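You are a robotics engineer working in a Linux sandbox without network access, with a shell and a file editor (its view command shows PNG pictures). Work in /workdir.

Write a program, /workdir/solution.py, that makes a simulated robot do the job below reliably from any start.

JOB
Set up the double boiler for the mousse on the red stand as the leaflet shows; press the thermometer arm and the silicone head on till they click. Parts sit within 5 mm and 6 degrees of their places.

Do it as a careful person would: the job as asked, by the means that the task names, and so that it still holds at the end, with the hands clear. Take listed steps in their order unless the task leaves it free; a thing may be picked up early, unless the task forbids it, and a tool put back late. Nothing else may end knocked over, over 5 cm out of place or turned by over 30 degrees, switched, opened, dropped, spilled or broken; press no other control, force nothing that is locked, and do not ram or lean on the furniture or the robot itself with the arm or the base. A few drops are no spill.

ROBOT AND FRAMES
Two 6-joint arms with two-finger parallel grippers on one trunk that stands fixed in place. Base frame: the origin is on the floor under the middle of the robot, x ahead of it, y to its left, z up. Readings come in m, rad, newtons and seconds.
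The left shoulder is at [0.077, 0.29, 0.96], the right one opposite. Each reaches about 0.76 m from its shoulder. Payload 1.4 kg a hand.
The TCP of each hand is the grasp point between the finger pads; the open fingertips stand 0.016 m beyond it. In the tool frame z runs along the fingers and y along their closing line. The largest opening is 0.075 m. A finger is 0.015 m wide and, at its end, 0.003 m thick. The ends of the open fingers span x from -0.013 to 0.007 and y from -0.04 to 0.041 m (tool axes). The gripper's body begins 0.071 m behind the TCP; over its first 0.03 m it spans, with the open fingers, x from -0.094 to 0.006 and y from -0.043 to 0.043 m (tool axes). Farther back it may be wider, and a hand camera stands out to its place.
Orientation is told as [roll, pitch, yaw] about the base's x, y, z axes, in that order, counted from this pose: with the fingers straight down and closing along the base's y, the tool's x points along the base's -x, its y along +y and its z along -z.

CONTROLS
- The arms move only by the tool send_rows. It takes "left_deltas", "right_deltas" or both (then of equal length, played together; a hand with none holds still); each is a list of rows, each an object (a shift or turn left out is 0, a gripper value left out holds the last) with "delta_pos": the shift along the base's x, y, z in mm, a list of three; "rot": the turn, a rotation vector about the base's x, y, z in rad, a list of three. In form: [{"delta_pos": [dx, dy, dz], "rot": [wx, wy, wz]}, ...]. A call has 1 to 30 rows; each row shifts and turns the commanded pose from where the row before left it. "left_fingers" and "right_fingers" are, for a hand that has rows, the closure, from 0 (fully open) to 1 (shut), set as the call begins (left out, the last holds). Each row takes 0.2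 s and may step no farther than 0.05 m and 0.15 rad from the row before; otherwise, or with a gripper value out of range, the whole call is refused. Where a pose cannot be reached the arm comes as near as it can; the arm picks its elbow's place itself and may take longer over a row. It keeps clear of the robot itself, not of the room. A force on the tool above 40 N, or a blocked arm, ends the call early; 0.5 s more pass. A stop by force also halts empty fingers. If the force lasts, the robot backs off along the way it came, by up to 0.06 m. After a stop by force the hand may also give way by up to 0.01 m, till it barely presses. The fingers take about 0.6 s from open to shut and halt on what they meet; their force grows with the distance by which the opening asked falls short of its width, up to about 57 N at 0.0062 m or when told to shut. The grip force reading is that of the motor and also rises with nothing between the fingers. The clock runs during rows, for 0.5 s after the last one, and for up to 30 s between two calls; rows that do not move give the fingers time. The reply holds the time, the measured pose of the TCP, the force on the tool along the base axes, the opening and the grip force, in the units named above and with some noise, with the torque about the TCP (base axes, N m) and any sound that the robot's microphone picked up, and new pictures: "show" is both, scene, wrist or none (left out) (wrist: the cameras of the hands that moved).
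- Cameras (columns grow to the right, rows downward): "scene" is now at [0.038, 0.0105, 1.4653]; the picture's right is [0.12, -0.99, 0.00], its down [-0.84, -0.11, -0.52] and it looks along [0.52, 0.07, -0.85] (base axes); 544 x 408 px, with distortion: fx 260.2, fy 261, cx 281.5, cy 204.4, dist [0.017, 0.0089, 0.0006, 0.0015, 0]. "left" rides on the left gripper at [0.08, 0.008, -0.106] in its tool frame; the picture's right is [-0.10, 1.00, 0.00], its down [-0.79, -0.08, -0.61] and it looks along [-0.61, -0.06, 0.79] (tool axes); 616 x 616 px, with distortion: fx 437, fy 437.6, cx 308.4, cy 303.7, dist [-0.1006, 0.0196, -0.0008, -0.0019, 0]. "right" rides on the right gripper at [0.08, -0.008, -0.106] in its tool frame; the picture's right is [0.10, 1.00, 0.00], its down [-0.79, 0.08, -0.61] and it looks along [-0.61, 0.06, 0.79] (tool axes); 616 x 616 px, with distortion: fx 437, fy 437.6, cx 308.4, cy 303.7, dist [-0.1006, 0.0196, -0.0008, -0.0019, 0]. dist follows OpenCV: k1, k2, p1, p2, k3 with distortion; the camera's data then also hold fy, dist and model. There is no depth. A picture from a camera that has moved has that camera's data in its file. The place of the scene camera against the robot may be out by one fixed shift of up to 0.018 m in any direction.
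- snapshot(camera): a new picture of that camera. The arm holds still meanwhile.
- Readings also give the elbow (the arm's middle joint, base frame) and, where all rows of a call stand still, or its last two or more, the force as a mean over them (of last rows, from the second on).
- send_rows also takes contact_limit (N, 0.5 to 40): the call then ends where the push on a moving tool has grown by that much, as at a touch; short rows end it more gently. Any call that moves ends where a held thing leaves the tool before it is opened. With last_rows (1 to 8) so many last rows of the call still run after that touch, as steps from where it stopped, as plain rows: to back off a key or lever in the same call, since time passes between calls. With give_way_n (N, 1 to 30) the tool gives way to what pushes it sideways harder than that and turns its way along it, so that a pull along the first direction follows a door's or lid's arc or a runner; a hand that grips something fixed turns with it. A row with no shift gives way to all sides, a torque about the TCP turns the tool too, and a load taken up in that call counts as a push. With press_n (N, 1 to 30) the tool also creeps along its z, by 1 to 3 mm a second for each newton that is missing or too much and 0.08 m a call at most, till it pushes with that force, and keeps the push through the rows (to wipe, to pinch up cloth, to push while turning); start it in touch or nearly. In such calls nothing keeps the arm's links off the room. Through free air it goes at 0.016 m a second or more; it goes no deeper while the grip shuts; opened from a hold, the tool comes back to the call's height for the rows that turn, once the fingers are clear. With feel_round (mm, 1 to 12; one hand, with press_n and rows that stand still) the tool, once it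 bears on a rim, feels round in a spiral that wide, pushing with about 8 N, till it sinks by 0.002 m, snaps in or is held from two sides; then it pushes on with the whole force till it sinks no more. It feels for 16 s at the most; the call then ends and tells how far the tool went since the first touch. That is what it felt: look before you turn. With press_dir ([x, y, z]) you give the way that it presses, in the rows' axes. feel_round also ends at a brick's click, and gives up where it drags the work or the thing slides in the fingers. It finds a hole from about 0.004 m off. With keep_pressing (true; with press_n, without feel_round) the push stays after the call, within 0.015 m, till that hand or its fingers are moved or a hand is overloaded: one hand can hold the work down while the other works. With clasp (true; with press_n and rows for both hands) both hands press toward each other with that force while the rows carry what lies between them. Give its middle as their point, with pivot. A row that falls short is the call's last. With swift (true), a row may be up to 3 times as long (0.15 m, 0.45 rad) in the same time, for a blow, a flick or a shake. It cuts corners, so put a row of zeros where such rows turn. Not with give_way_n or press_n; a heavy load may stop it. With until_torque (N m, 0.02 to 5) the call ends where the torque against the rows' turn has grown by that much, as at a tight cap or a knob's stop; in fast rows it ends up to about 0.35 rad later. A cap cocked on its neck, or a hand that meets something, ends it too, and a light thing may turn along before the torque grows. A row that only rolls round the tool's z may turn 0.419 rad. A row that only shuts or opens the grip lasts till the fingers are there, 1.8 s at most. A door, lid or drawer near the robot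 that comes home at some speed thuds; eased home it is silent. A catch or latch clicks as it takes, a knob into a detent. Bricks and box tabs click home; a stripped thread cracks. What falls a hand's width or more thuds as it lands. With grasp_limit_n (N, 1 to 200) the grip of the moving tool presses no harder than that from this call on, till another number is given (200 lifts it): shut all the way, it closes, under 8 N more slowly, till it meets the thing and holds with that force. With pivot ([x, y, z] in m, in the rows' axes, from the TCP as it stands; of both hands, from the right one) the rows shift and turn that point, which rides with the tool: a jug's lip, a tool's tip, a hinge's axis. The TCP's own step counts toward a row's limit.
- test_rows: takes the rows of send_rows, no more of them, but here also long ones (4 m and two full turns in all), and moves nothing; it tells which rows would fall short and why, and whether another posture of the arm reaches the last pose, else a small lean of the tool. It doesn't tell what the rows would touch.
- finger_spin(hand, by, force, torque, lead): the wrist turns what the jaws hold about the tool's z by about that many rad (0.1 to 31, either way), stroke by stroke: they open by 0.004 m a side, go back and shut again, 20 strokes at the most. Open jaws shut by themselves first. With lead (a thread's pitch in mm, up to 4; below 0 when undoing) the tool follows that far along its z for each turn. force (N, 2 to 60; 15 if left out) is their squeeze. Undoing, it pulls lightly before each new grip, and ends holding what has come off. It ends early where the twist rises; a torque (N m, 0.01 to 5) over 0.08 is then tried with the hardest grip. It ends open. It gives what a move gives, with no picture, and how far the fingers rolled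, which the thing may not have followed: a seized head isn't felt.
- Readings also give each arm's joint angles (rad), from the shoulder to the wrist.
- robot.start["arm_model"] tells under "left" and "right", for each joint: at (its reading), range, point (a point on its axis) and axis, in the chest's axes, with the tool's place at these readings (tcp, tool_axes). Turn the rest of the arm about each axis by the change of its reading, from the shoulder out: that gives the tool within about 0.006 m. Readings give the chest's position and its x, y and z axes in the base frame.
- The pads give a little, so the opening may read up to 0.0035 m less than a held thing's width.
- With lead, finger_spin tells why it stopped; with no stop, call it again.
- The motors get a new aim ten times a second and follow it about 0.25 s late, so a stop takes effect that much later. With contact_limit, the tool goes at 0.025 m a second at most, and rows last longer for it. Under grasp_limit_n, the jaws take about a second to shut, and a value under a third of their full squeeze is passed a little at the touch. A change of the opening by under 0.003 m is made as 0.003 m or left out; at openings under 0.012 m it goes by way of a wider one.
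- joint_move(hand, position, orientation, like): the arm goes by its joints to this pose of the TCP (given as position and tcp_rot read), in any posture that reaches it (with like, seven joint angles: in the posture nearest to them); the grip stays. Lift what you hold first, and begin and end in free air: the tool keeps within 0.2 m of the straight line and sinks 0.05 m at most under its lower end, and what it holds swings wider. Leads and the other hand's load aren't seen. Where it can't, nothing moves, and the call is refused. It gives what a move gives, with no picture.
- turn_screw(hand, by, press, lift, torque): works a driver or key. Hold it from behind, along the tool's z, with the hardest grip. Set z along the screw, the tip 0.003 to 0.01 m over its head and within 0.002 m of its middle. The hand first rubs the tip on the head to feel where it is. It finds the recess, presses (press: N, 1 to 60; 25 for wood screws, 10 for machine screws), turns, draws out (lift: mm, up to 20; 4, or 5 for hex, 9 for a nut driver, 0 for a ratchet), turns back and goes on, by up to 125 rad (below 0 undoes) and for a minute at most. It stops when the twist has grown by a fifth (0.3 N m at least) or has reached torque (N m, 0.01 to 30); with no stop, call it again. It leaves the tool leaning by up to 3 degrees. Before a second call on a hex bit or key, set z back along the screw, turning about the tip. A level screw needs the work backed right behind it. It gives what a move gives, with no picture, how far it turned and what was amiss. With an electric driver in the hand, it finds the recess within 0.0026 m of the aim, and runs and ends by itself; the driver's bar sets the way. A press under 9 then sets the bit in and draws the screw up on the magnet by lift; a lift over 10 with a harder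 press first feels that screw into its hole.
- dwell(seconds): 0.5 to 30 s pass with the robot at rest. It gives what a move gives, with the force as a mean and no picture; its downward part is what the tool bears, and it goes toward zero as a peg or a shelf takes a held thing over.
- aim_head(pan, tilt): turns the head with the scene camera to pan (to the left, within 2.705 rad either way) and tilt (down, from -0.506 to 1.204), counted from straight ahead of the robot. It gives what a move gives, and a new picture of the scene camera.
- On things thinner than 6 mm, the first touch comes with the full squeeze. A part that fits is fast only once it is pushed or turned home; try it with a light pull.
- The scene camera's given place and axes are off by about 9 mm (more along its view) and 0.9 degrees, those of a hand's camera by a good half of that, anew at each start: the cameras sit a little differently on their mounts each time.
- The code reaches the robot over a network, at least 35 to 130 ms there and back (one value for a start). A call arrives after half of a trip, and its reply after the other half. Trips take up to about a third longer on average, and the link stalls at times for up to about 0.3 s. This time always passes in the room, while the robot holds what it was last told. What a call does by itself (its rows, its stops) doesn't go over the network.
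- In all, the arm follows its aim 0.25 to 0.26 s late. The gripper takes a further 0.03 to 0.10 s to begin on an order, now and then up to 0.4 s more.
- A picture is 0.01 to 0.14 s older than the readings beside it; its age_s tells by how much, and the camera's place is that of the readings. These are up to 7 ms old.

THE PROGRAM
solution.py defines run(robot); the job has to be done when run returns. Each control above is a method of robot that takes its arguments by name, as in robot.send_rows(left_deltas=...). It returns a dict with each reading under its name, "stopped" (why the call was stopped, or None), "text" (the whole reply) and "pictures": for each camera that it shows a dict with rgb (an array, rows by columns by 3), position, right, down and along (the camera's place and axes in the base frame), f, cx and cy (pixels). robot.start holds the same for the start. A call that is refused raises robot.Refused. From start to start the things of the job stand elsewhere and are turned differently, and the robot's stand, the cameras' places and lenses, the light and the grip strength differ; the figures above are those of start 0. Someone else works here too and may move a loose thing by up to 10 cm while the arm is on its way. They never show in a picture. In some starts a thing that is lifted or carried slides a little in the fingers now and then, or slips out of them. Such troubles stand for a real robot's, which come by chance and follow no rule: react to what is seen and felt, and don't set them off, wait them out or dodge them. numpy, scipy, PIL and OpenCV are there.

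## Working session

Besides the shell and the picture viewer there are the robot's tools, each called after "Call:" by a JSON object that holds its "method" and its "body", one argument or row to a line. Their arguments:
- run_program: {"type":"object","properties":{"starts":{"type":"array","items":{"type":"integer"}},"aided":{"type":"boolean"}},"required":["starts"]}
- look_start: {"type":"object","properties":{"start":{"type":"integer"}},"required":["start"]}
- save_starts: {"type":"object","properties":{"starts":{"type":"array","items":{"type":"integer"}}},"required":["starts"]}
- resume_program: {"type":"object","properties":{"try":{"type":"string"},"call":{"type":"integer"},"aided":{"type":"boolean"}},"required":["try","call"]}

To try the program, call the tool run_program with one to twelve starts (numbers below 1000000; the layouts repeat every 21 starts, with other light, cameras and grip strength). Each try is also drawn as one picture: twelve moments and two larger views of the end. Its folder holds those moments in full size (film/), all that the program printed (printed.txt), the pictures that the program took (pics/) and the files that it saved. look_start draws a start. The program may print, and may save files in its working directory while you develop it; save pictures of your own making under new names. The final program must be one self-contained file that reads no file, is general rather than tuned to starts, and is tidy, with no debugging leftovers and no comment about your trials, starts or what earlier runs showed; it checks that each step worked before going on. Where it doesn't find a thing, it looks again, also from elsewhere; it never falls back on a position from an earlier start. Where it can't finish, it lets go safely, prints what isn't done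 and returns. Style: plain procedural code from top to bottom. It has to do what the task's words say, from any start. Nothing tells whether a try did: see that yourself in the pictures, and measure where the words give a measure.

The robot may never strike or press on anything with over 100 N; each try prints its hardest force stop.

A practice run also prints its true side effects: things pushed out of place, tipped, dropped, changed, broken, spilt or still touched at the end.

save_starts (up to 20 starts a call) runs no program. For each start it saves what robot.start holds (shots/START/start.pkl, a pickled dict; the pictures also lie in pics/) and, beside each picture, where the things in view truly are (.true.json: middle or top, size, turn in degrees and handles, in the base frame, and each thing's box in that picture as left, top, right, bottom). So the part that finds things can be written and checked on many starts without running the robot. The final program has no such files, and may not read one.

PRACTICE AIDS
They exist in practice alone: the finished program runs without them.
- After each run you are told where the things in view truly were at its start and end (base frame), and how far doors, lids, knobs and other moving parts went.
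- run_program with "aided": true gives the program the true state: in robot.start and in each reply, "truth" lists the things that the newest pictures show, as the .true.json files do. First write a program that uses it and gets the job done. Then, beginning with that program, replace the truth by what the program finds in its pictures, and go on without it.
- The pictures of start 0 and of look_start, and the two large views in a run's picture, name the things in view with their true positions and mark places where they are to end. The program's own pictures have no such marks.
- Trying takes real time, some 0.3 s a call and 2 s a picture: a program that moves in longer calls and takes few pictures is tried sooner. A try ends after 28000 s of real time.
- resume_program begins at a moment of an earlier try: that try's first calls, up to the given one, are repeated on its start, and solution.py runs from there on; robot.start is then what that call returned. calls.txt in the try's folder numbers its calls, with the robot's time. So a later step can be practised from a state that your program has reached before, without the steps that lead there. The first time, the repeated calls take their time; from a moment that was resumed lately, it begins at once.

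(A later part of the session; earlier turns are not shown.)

View /workdir/dev/v.jpg

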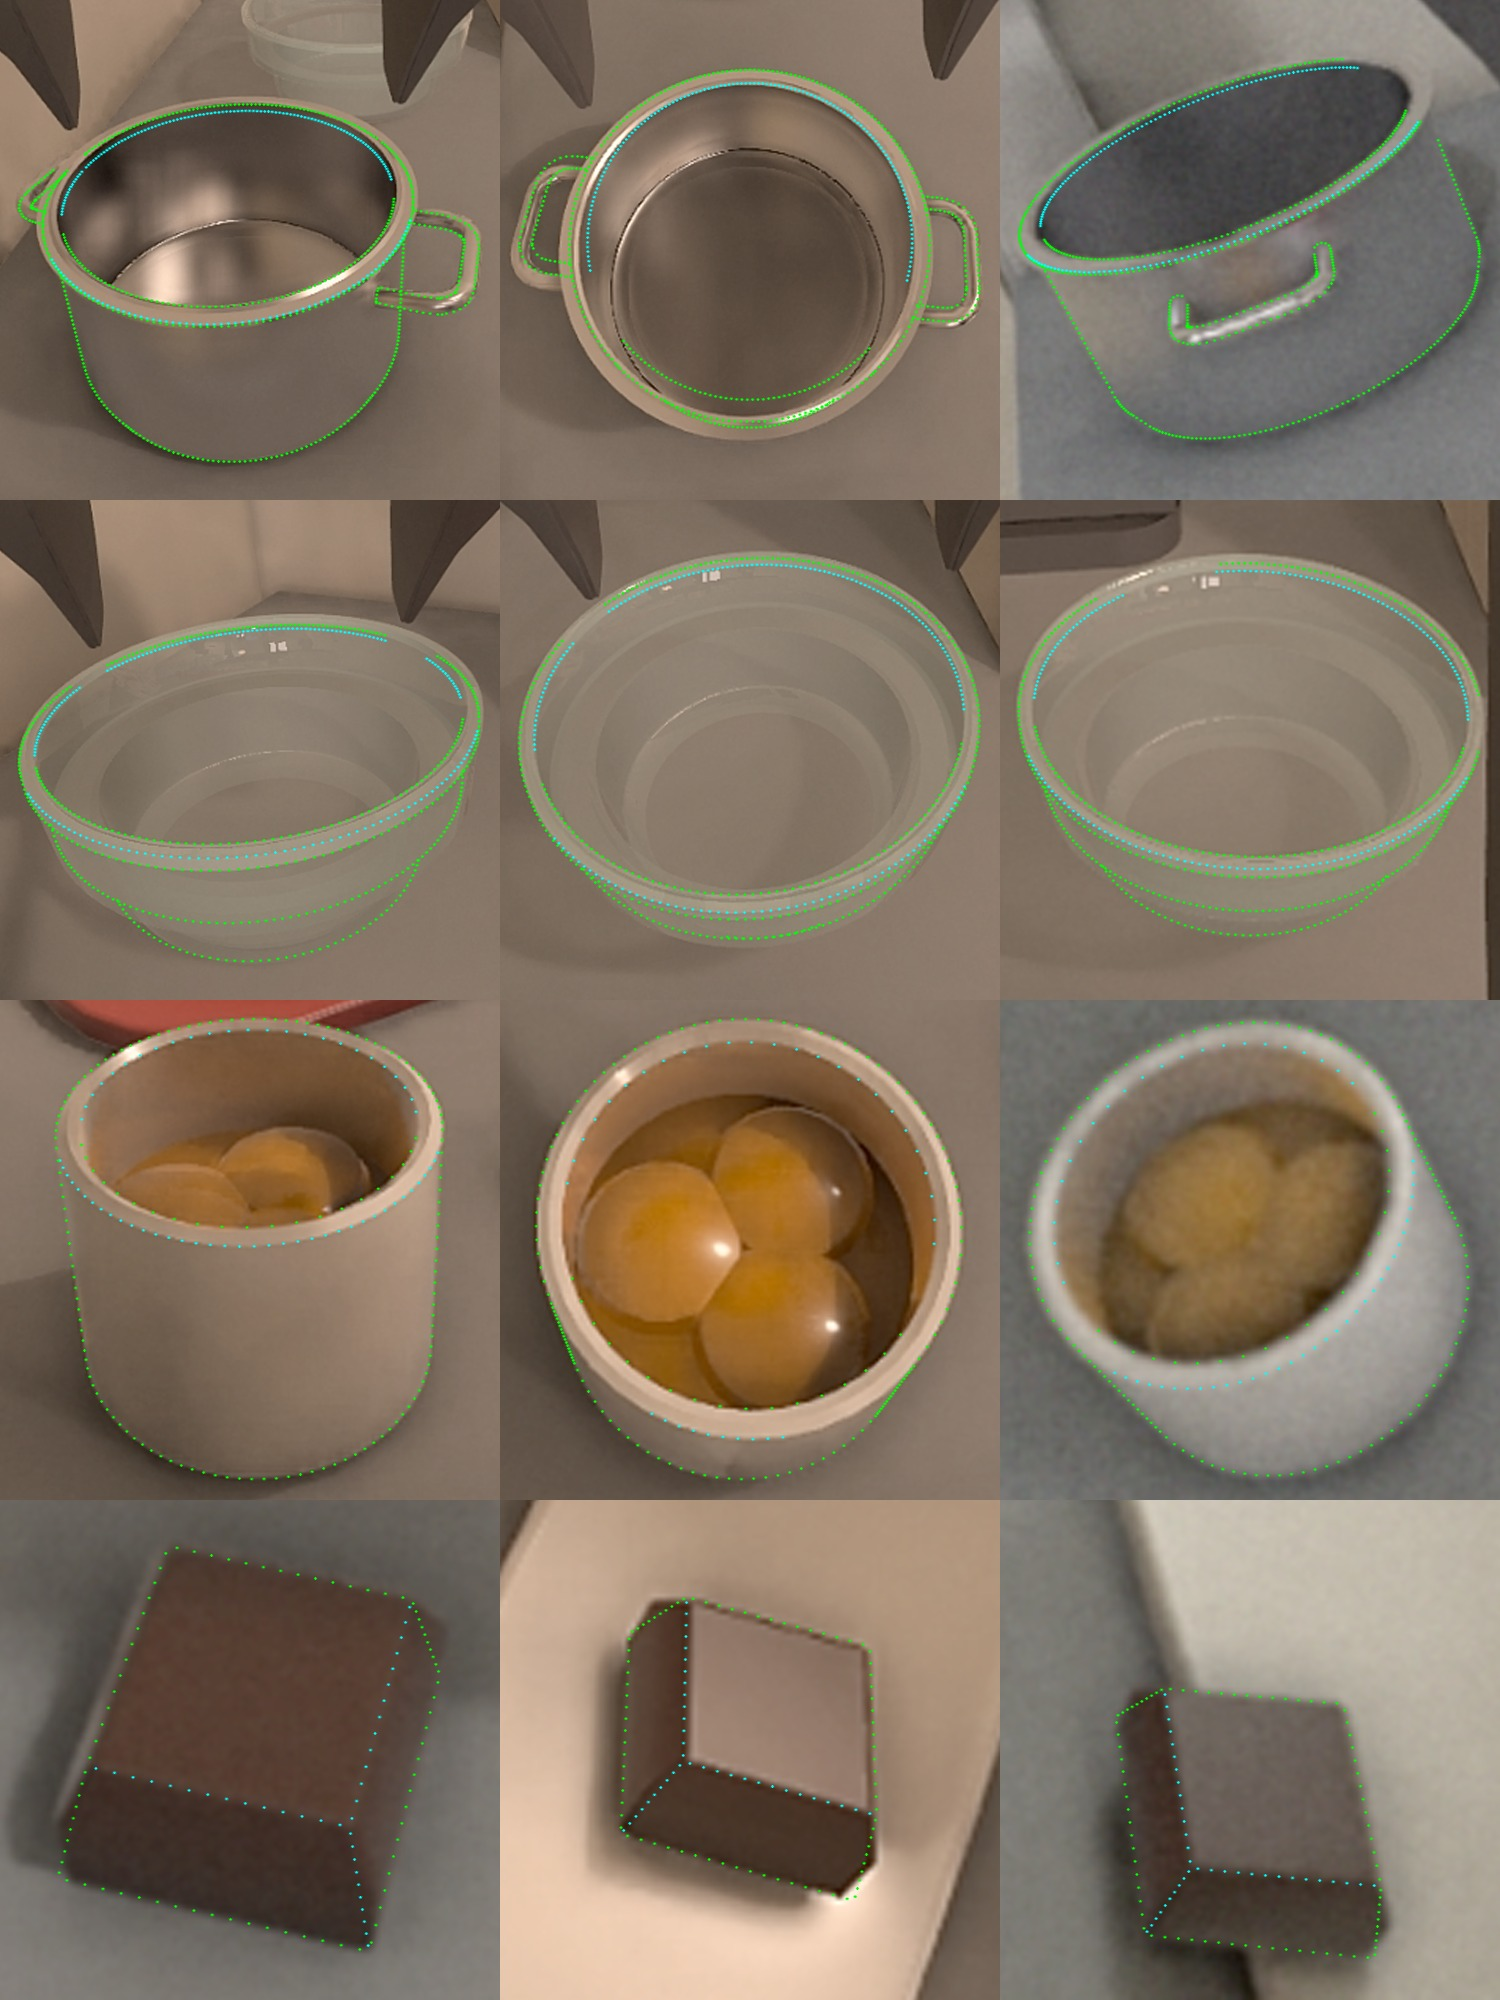

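```bash
cd /workdir; ls -la . dev src runs | head -100
```

```text
.:
total 44
drwxr-xr-x  8 agent agent 4096 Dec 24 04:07 .
drwxr-xr-x 22 root  root  4096 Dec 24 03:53 ..
drwxr-xr-x  2 agent agent 4096 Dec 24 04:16 dev
drwxr-xr-x  2 agent agent 4096 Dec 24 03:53 pics
drwxr-xr-x 11 agent agent 4096 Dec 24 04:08 runs
drwxr-xr-x 25 agent agent 4096 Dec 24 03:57 shots
-rw-r--r--  1 agent agent 4658 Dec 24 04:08 solution.py
drwxr-xr-x  2 agent agent 4096 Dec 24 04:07 src
drwxr-xr-x  3 agent agent 4096 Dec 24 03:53 start0

dev:
total 2200
drwxr-xr-x 2 agent agent   4096 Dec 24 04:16 .
drwxr-xr-x 8 agent agent   4096 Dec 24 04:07 ..
-rw-r--r-- 1 agent agent   2826 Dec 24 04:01 b.py
-rw-r--r-- 1 agent agent   1238 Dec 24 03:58 base0.py
-rw-r--r-- 1 agent agent 799050 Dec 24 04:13 cal.pkl
-rw-r--r-- 1 agent agent   1001 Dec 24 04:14 f1.py
-rw-r--r-- 1 agent agent   2827 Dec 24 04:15 f2.py
-rw-r--r-- 1 agent agent   1588 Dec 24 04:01 kin.py
-rw-r--r-- 1 agent agent 473164 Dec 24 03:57 m1.jpg
-rw-r--r-- 1 agent agent   1107 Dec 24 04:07 m1.py
-rw-r--r-- 1 agent agent 381949 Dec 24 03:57 m2.jpg
-rw-r--r-- 1 agent agent    788 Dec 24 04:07 m2.py
-rw-r--r-- 1 agent agent   2143 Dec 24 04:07 m3.py
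-rw-r--r-- 1 agent agent   2243 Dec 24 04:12 m4.py
-rw-r--r-- 1 agent agent   1727 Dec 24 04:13 m5.py
-rw-r--r-- 1 agent agent   1202 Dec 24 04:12 mont.py
-rw-r--r-- 1 agent agent   5479 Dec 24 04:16 o1.py
-rw-r--r-- 1 agent agent   1072 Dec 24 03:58 t2.py
-rw-r--r-- 1 agent agent   1401 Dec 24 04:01 t3.py
-rw-r--r-- 1 agent agent    887 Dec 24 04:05 t4.py
-rw-r--r-- 1 agent agent    671 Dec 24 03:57 tab.py
-rw-r--r-- 1 agent agent 413353 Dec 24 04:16 v.jpg
-rw-r--r-- 1 agent agent   8743 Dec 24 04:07 v0.py
-rw-r--r-- 1 agent agent  83985 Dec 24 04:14 v2.jpg

runs:
total 44
drwxr-xr-x 11 agent agent 4096 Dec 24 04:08 .
drwxr-xr-x  8 agent agent 4096 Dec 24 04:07 ..
drwxr-xr-x  3 agent agent 4096 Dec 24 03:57 002_start1
drwxr-xr-x  4 agent agent 4096 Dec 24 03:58 004_start1
drwxr-xr-x  4 agent agent 4096 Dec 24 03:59 005_start1
drwxr-xr-x  4 agent agent 4096 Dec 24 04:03 006_start1
drwxr-xr-x  4 agent agent 4096 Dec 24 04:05 007_start0
drwxr-xr-x  4 agent agent 4096 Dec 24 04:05 007_start6
drwxr-xr-x  4 agent agent 4096 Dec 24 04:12 008_start16
drwxr-xr-x  4 agent agent 4096 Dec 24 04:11 008_start3
drwxr-xr-x  4 agent agent 4096 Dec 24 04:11 008_start7

src:
total 12
drwxr-xr-x 2 agent agent 4096 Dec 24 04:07 .
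drwxr-xr-x 8 agent agent 4096 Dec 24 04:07 ..
-rw-r--r-- 1 agent agent 3283 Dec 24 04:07 10_geom.py
```

```bash
cd /workdir; cat src/10_geom.py; echo ------; cat dev/v0.py
```

```text
# ---------------------------------------------------------------- frames and kinematics

def rx(a):
    c, s = np.cos(a), np.sin(a)
    return np.array([[1, 0, 0], [0, c, -s], [0, s, c]])


def ry(a):
    c, s = np.cos(a), np.sin(a)
    return np.array([[c, 0, s], [0, 1, 0], [-s, 0, c]])


def rz(a):
    c, s = np.cos(a), np.sin(a)
    return np.array([[c, -s, 0], [s, c, 0], [0, 0, 1]])


def frame(p=(0, 0, 0), R=None):
    T = np.eye(4)
    T[:3, 3] = p
    if R is not None:
        T[:3, :3] = R
    return T


def inverse(T):
    return frame(-T[:3, :3].T @ T[:3, 3], T[:3, :3].T)


def apply(T, points):
    return np.asarray(points) @ T[:3, :3].T + T[:3, 3]


def shifted(T, by):
    return frame(T[:3, 3] + by, T[:3, :3])


def twist(d):
    """The frame of a small shift d[:3] and turn d[3:]."""
    return frame(d[:3], cv2.Rodrigues(np.array(d[3:], float))[0])


def untwist(T):
    return np.r_[T[:3, 3], Rotation.from_matrix(T[:3, :3]).as_rotvec()]


def adjoint(T):
    """Takes a small motion told in the frame T into the frame that T is told in."""
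    A = np.zeros((6, 6))
    A[:3, :3] = A[3:, 3:] = T[:3, :3]
    A[:3, 3:] = np.cross(T[:3, 3], T[:3, :3].T).T
    return A


def unit(v):
    return v / (np.linalg.norm(v, axis=-1, keepdims=True) + 1e-12)


def joint_frames(hand, q):
    """Points and axes of the six joints, and the frame of the tool."""
    s = SIDE[hand]
    base = np.array([0.06, 0.3 * s, 0.96])
    R = rz(-s * q[0])
    across = R[:, 1]
    shoulder = base + 0.02 * R[:, 0]
    R = R @ ry(q[1])
    elbow = shoulder + UPPER_ARM * R[:, 2]
    R = R @ ry(q[2])
    wrist = elbow + R @ FOREARM
    R = R @ ry(q[3])
    centre = wrist + WRIST * R[:, 2]
    swing = -s * R[:, 0]
    R = R @ rx(-s * (q[4] - np.pi / 2)) @ rz(-s * q[5])
    points = np.array([base, shoulder, elbow, wrist, centre, centre])
    axes = np.array([-s * UP, across, across, across, swing, -s * R[:, 2]])
    return points, axes, frame(centre + R @ TOOL, R)


def forward(hand, q):
    return joint_frames(hand, q)[2]


def jacobian(hand, q, point=None):
    """Shift of a point on the tool, and the tool's turn, for each joint (base axes)."""
    points, axes, T = joint_frames(hand, q)
    point = T[:3, 3] if point is None else point
    return np.vstack([np.cross(axes, point - points).T, axes.T])


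def joints_for(hand, T):
    """Joint angles for a tool frame; beyond reach the elbow angle falls below its limit."""
    s = SIDE[hand]
    centre = T[:3, 3] - T[:3, :3] @ TOOL - [0.06, 0.3 * s, 0.96]
    pan = np.arctan2(centre[1], centre[0])
    M = rz(-pan) @ T[:3, :3]
    pitch = np.arctan2(M[0, 2], M[2, 2]) % (2 * np.pi)
    swing = -np.arcsin(np.clip(M[1, 2], -1, 1))
    roll = np.arctan2(M[1, 0], M[1, 1])
    out = np.hypot(centre[0], centre[1]) - 0.02 - WRIST * np.sin(pitch)
    up = centre[2] - WRIST * np.cos(pitch)
    fore, crook = np.linalg.norm(FOREARM), np.arctan2(-FOREARM[0], FOREARM[2])
    k = (out * out + up * up - UPPER_ARM ** 2 - fore ** 2) / (2 * UPPER_ARM * fore)
    bend = np.arccos(max(k, -1)) if k <= 1 else 1 - k
    lift = np.arctan2(out, up) - np.arctan2(fore * np.sin(bend), UPPER_ARM + fore * np.cos(bend))
    return np.array([-s * pan, lift, bend + crook, pitch - lift - bend - crook, np.pi / 2 - s * swing, -s * roll])

------
import cv2,pickle,glob,sys,time
import numpy as np
from scipy.spatial import ConvexHull
from scipy.spatial.transform import Rotation
np.set_printoptions(precision=2,suppress=True,linewidth=200)
SIDE={'left':1.,'right':-1.};UP=np.array([0,0,1.]);UPPER_ARM=.264;FOREARM=np.array([-.06,0,.245]);WRIST=.074;TOOL=np.array([.044,0,.1663])
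exec(open('/workdir/src/10_geom.py').read())
from mont import pics,grid
RNG=np.random.default_rng(0)
def tool_read(r,h): return frame(r[h+'_position'],Rotation.from_euler('xyz',r[h+'_tcp_rot']).as_matrix()@np.diag([-1.,1,-1]))
def loft(rings,solid=True,spacing=2.,crease=0.6):
    V=np.array(rings,float)
    V=np.concatenate([V[:1]*0+V[0].mean(0),V,V[-1:]*0+V[-1].mean(0)])
    W=np.roll(V,-1,1)
    N=unit(np.cross(W[1:]-V[:-1],V[1:]-W[:-1]))
    a,b,n1,n2=[np.concatenate([x.reshape(-1,3),y.reshape(-1,3)]) for x,y in [(V[1:-1],V[1:-2]),(W[1:-1],V[2:-1]),(N[:-1],N[1:-1]),(N[1:],np.roll(N,1,1)[1:-1])]]
    L=np.linalg.norm(b-a,axis=1);n=np.maximum(1,(L/spacing+.377).astype(int));i=np.repeat(np.arange(len(L)),n)
    f=(np.arange(len(i))-np.repeat(np.cumsum(n)-n,n)+.5)/n[i]
    E=np.c_[(a[i]+(b-a)[i]*f[:,None])/1000,unit(b-a)[i],n1[i],n2[i],((n1*n2).sum(1)<np.cos(crease))[i],(L/n)[i]/1000]
    S=[np.unique(ConvexHull(V.reshape(-1,3)/1000).equations.round(5),axis=0)] if solid else []
    return E,S
def join(*p): return np.vstack([x[0] for x in p]),sum([x[1] for x in p],[])
def lathe(prof,x=0,y=0,n=48,**k):
    a=np.arange(n)*2*np.pi/n
    return loft([np.c_[x+r*np.cos(a),y+r*np.sin(a),z+0*a] for r,z in prof],**k)
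def block(prof,x=0,y=0,**k):
    return loft([[(x+a*u/2,y+b*v/2,z) for a,b in [(1,1),(-1,1),(-1,-1),(1,-1)]] for u,v,z in prof],**k)
def plate(lx,ly,r,prof,n=8,**k):
    return loft([[(a*(lx/2-r)+(r-d)*np.cos(t),b*(ly/2-r)+(r-d)*np.sin(t),z) for i,(a,b) in enumerate([(1,1),(-1,1),(-1,-1),(1,-1)]) for t in np.linspace(i,i+1,n)*np.pi/2] for d,z in prof],**k)
def project(c,X):
    z=np.maximum(X[...,2],1e-3);x=X[...,0]/z;y=X[...,1]/z;r=np.minimum(x*x+y*y,3);k1,k2,p1,p2,_=c['dist'];g=1+r*(k1+k2*r)
    return np.stack([c['f']*(x*g+2*p1*x*y+p2*(r+2*x*x))+c['cx']+PO,c['fy']*(y*g+p1*(r+2*y*y)+2*p2*x*y)+c['cy']+PO],-1)
PO=0.
def rays(c,uv):
    K=np.array([[c['f'],0,c['cx']],[0,c['fy'],c['cy']],[0,0,1]])
    p=cv2.undistortPointsIter(np.array(uv,float).reshape(-1,1,2),K,np.array(c['dist']),None,None,(3,30,1e-6))[:,0]
    return np.c_[p,np.ones(len(p))]
def camT(c): return frame(c['position'],Rotation.from_matrix(np.c_[c['right'],c['down'],c['along']]).as_matrix())
def hidden(S,eye,P,grow=-0.0004):
    h=np.zeros(len(P),bool)
    for E in S:
        a=E[:,:3]@eye+E[:,3]-grow;b=P@E[:,:3].T+E[:,3]-grow
        with np.errstate(all='ignore'): t=a/(a-b)
        h|=~((a>0)&(b>0)).any(1)&(np.where(a>0,t,0).max(1)<np.where(b>0,t,1).min(1))
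    return h
def prep(c,cam):
    if 'feat' in c: return c
    l=np.log(cv2.GaussianBlur(c['rgb'].astype('f4'),(0,0),0.7)+25)
    F=c['feat']=l@np.array([[1/3,1,-.4],[1/3,-1,-.4],[1/3,0,.8]],'f4')
    G=cv2.GaussianBlur(F,(0,0),0.7);gx=cv2.Sobel(G,-1,1,0)/8;gy=cv2.Sobel(G,-1,0,1)/8
    xx,yy,xy=(gx*gx).sum(2),(gy*gy).sum(2),(gx*gy).sum(2);m=np.sqrt(xx+yy);th=.5*np.arctan2(2*xy,xx-yy)
    n=c['noise']=max(np.percentile(m,35),0.002)
    e=cv2.Canny((m*np.cos(th)/n*50).astype('i2'),(m*np.sin(th)/n*50).astype('i2'),50*2.2,50*3.6,L2gradient=True)>0
    c['edge']=e
    c['far']=np.stack([cv2.distanceTransform((~(e&(np.abs(np.cos(th-k*np.pi/12))>np.cos(.3)))).astype('u1'),cv2.DIST_L2,3) for k in range(12)])
    M=np.zeros(m.shape,'u1')
    if cam!='scene':
        poly=np.array([(0,0),(616,0),(616,225),(480,325),(440,388),(415,388),(432,160),(312,148),(312,100),(212,96),(212,368),(180,368),(140,315),(0,190)])
        if cam=='left': poly[:,0]=616-poly[:,0]-8
        cv2.fillPoly(M,[615-poly],1)
    c['mask']=M
    return c
def visible(c,model,T,others=(),step=3):
    E,S=model;eye=inverse(T)[:3,3];d=unit(eye-E[:,:3]);f1=(d*E[:,6:9]).sum(1);f2=(d*E[:,9:12]).sum(1)
    rim=(f1>0)!=(f2>0)
    i=np.flatnonzero(rim|((E[:,12]>0)&(f1>.12)&(f2>.12)))
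    X=apply(T,E[i,:3]);u=project(c,X);H,W=c['mask'].shape
    k=(X[:,2]>.02)&(u[:,0]>4)&(u[:,0]<W-5)&(u[:,1]>4)&(u[:,1]<H-5);i,u=i[k],u[k]
    i=i[c['mask'][u[:,1].astype(int),u[:,0].astype(int)]==0]
    i=i[~hidden(S,eye,E[i,:3])]
    for m2,T2 in others: i=i[~hidden(m2[1],inverse(T2)[:3,3],apply(inverse(T2)@T,E[i,:3]))]
    return i,rim[i]
def linear(c,E,T):
    X=apply(T,E[:,:3]);u=project(c,X)
    D=np.stack([(project(c,X+1e-5*T[:3,k])-u)/1e-5 for k in range(3)],-1)
    t=np.einsum('nij,nj->ni',D,E[:,3:6]);w=np.linalg.norm(t,axis=1)*E[:,13];t=unit(t)
    J=np.concatenate([D,np.cross(E[:,None,:3],D)],2)
    return u,np.c_[-t[:,1],t[:,0]],w,J
def coarse(c,model,T,C,others=(),N=1500):
    i,rim=visible(c,model,T,others)
    if len(i)<10: return T,0
    u,n,w,J=linear(c,model[0][i],T);w=w*np.where(rim,1,.4)
    k=np.searchsorted(np.cumsum(w),(np.arange(200)+.5)/200*w.sum());u,n,J=u[k],n[k],J[k]
    o=np.round(np.arctan2(n[:,1],n[:,0])/np.pi*12).astype(int)%12
    L=np.linalg.cholesky(C);A=(J@L).reshape(-1,6);_,s,Vt=np.linalg.svd(A/np.sqrt(len(u)),full_matrices=False);A=A@Vt.T
    Z=RNG.normal(size=(N,6))*(s>s[0]/4);sig=max(s[0]/5,1.5);H,W=c['mask'].shape
    while True:
        U=u+(Z@A.T).reshape(len(Z),-1,2)+.5
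        d=c['far'][o,np.clip(U[...,1],0,H-1).astype(int),np.clip(U[...,0],0,W-1).astype(int)]
        sc=(1/(1+(d/max(sig,1.2))**2)).mean(1)-0.003*(Z*Z).sum(1)
        b=np.argsort(-sc)[:40]
        if sig<.5: break
        Z=np.repeat(Z[b],15,0);Z[1:]+=RNG.normal(size=Z[1:].shape)*np.minimum(.6*sig/s,.6);sig*=.8
    return T@twist(L@Vt.T@Z[b[0]]),sc[b[0]]
def edges_at(c,u,n,reach):
    s=np.arange(-reach-1,reach+1.01,.5);t=np.c_[n[:,1],-n[:,0]];P=0
    for k in(-1.5,0,1.5):
        U=(u[:,None]+s[None,:,None]*n[:,None]+k*t[:,None]).astype('f4')
        P=P+cv2.remap(c['feat'],U[...,0],U[...,1],cv2.INTER_CUBIC,borderMode=cv2.BORDER_REPLICATE)/3
    g=np.linalg.norm(P[:,2:]-P[:,:-2],axis=2);s=s[2:-2];a,b,d=g[:,:-2],g[:,1:-1],g[:,2:]
    q=np.where((b>=a)&(b>d)&(b>2.5*c['noise']),np.sqrt(b)/(1+(s/(reach*.5))**2),0);k=q.argmax(1);r=np.arange(len(u))
    a,b,d=a[r,k],b[r,k],d[r,k]
    return s[k]+.25*(a-d)/np.minimum(a-2*b+d,-1e-9),q[r,k]>0
def fine(c,model,T,T0,C,others=(),reaches=(4,3,2.5,2,2)):
    for reach in reaches:
        i,rim=visible(c,model,T,others)
        if len(i)<5: return T,0,np.zeros((6,6))
        u,n,w,J=linear(c,model[0][i],T);w=w*np.where(rim,1,.4);J=np.einsum('ni,nij->nj',n,J)
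        e,ok=edges_at(c,u,n,reach);e=np.where(ok,e,9);d=np.zeros(6);x=untwist(inverse(T0)@T);Ci=np.linalg.inv(C)
        for _ in range(4):
            r=e-J@d;W=ok*w/10/(1+(r/(reach*.35))**2)**2;H=J.T@(J*W[:,None]);d=np.linalg.solve(H+Ci,J.T@(W*e)-Ci@x)
        T=T@twist(d)
    return T,(w*(np.abs(r)<1)).sum()/w.sum(),H
def draw(c,items,z=2,crop=None,flip=True,txt=''):
    m=cv2.resize((255*(c['rgb']/255.)**.7).astype('u1'),None,fx=z,fy=z,interpolation=cv2.INTER_CUBIC);U=[]
    for model,T in items:
        i,rim=visible(c,model,T);u=(project(c,apply(T,model[0][i,:3]))+.5)*z-.5;U.append(u)
        for p,r in zip(u,rim): cv2.circle(m,tuple((p*16).astype(int)),12,(0,255,0) if r else (0,255,255),-1,cv2.LINE_AA,4)
    if crop:
        u=np.vstack(U);mid=(u.min(0)+u.max(0))/2;x,y=np.clip(mid-crop/2,0,np.array(m.shape[1::-1])-crop).astype(int);m=m[y:y+crop,x:x+crop]
    m=np.ascontiguousarray(m[::-1,::-1] if flip else m);cv2.putText(m,txt,(5,22),0,.7,(255,255,0),2)
    return m
def fitdims(build,p,obs,free,iters=(6,5,4,3,3,2,2),prior=3.):
    "obs: list of [c,T,T0,C]"
    for reach in iters:
        M=build(p);Ms=[build({**p,k:p[k]+1e-4})[0] for k in free];nf=len(free)
        H=np.zeros((nf+6*len(obs),)*2);g=np.zeros(len(H));H[:nf,:nf]=np.eye(nf)/prior**2;R=[]
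        for j,(c,T,T0,C) in enumerate(obs):
            i,rim=visible(c,M,T);u,n,w,J=linear(c,M[0][i],T);J=np.einsum('ni,nij->nj',n,J);e,ok=edges_at(c,u,n,reach);e=np.where(ok,e,9)
            A=np.zeros((len(i),len(H)));sl=slice(nf+6*j,nf+6*j+6);A[:,sl]=J
            for k in range(nf):
                if len(Ms[k])==len(M[0]): A[:,k]=(J[:,:3]*(Ms[k][i,:3]-M[0][i,:3])).sum(1)/1e-4
            W=ok*w*np.where(rim,1,.4)/5/(1+(e/(reach*.5))**2)**2;H+=A.T@(A*W[:,None]);g+=A.T@(W*e);Ci=np.linalg.inv(C);H[sl,sl]+=Ci;g[sl]-=Ci@untwist(inverse(T0)@T);R.append((w*(abs(e)<1)).sum()/w.sum())
        d=np.linalg.solve(H,g)
        for k,f in enumerate(free): p[f]+=d[k]
        for j,o in enumerate(obs): o[1]=o[1]@twist(d[nf+6*j:nf+6*j+6])
    sd=np.sqrt(np.diag(np.linalg.inv(H)))
    print(np.array(R));print(', '.join(f'{k}={p[k]:.2f}({sd[i]:.1f})' for i,k in enumerate(free)))
def cov(T,t,r):
    A=adjoint(inverse(T));return A@np.diag([t*t]*3+[r*r]*3)@A.T
```

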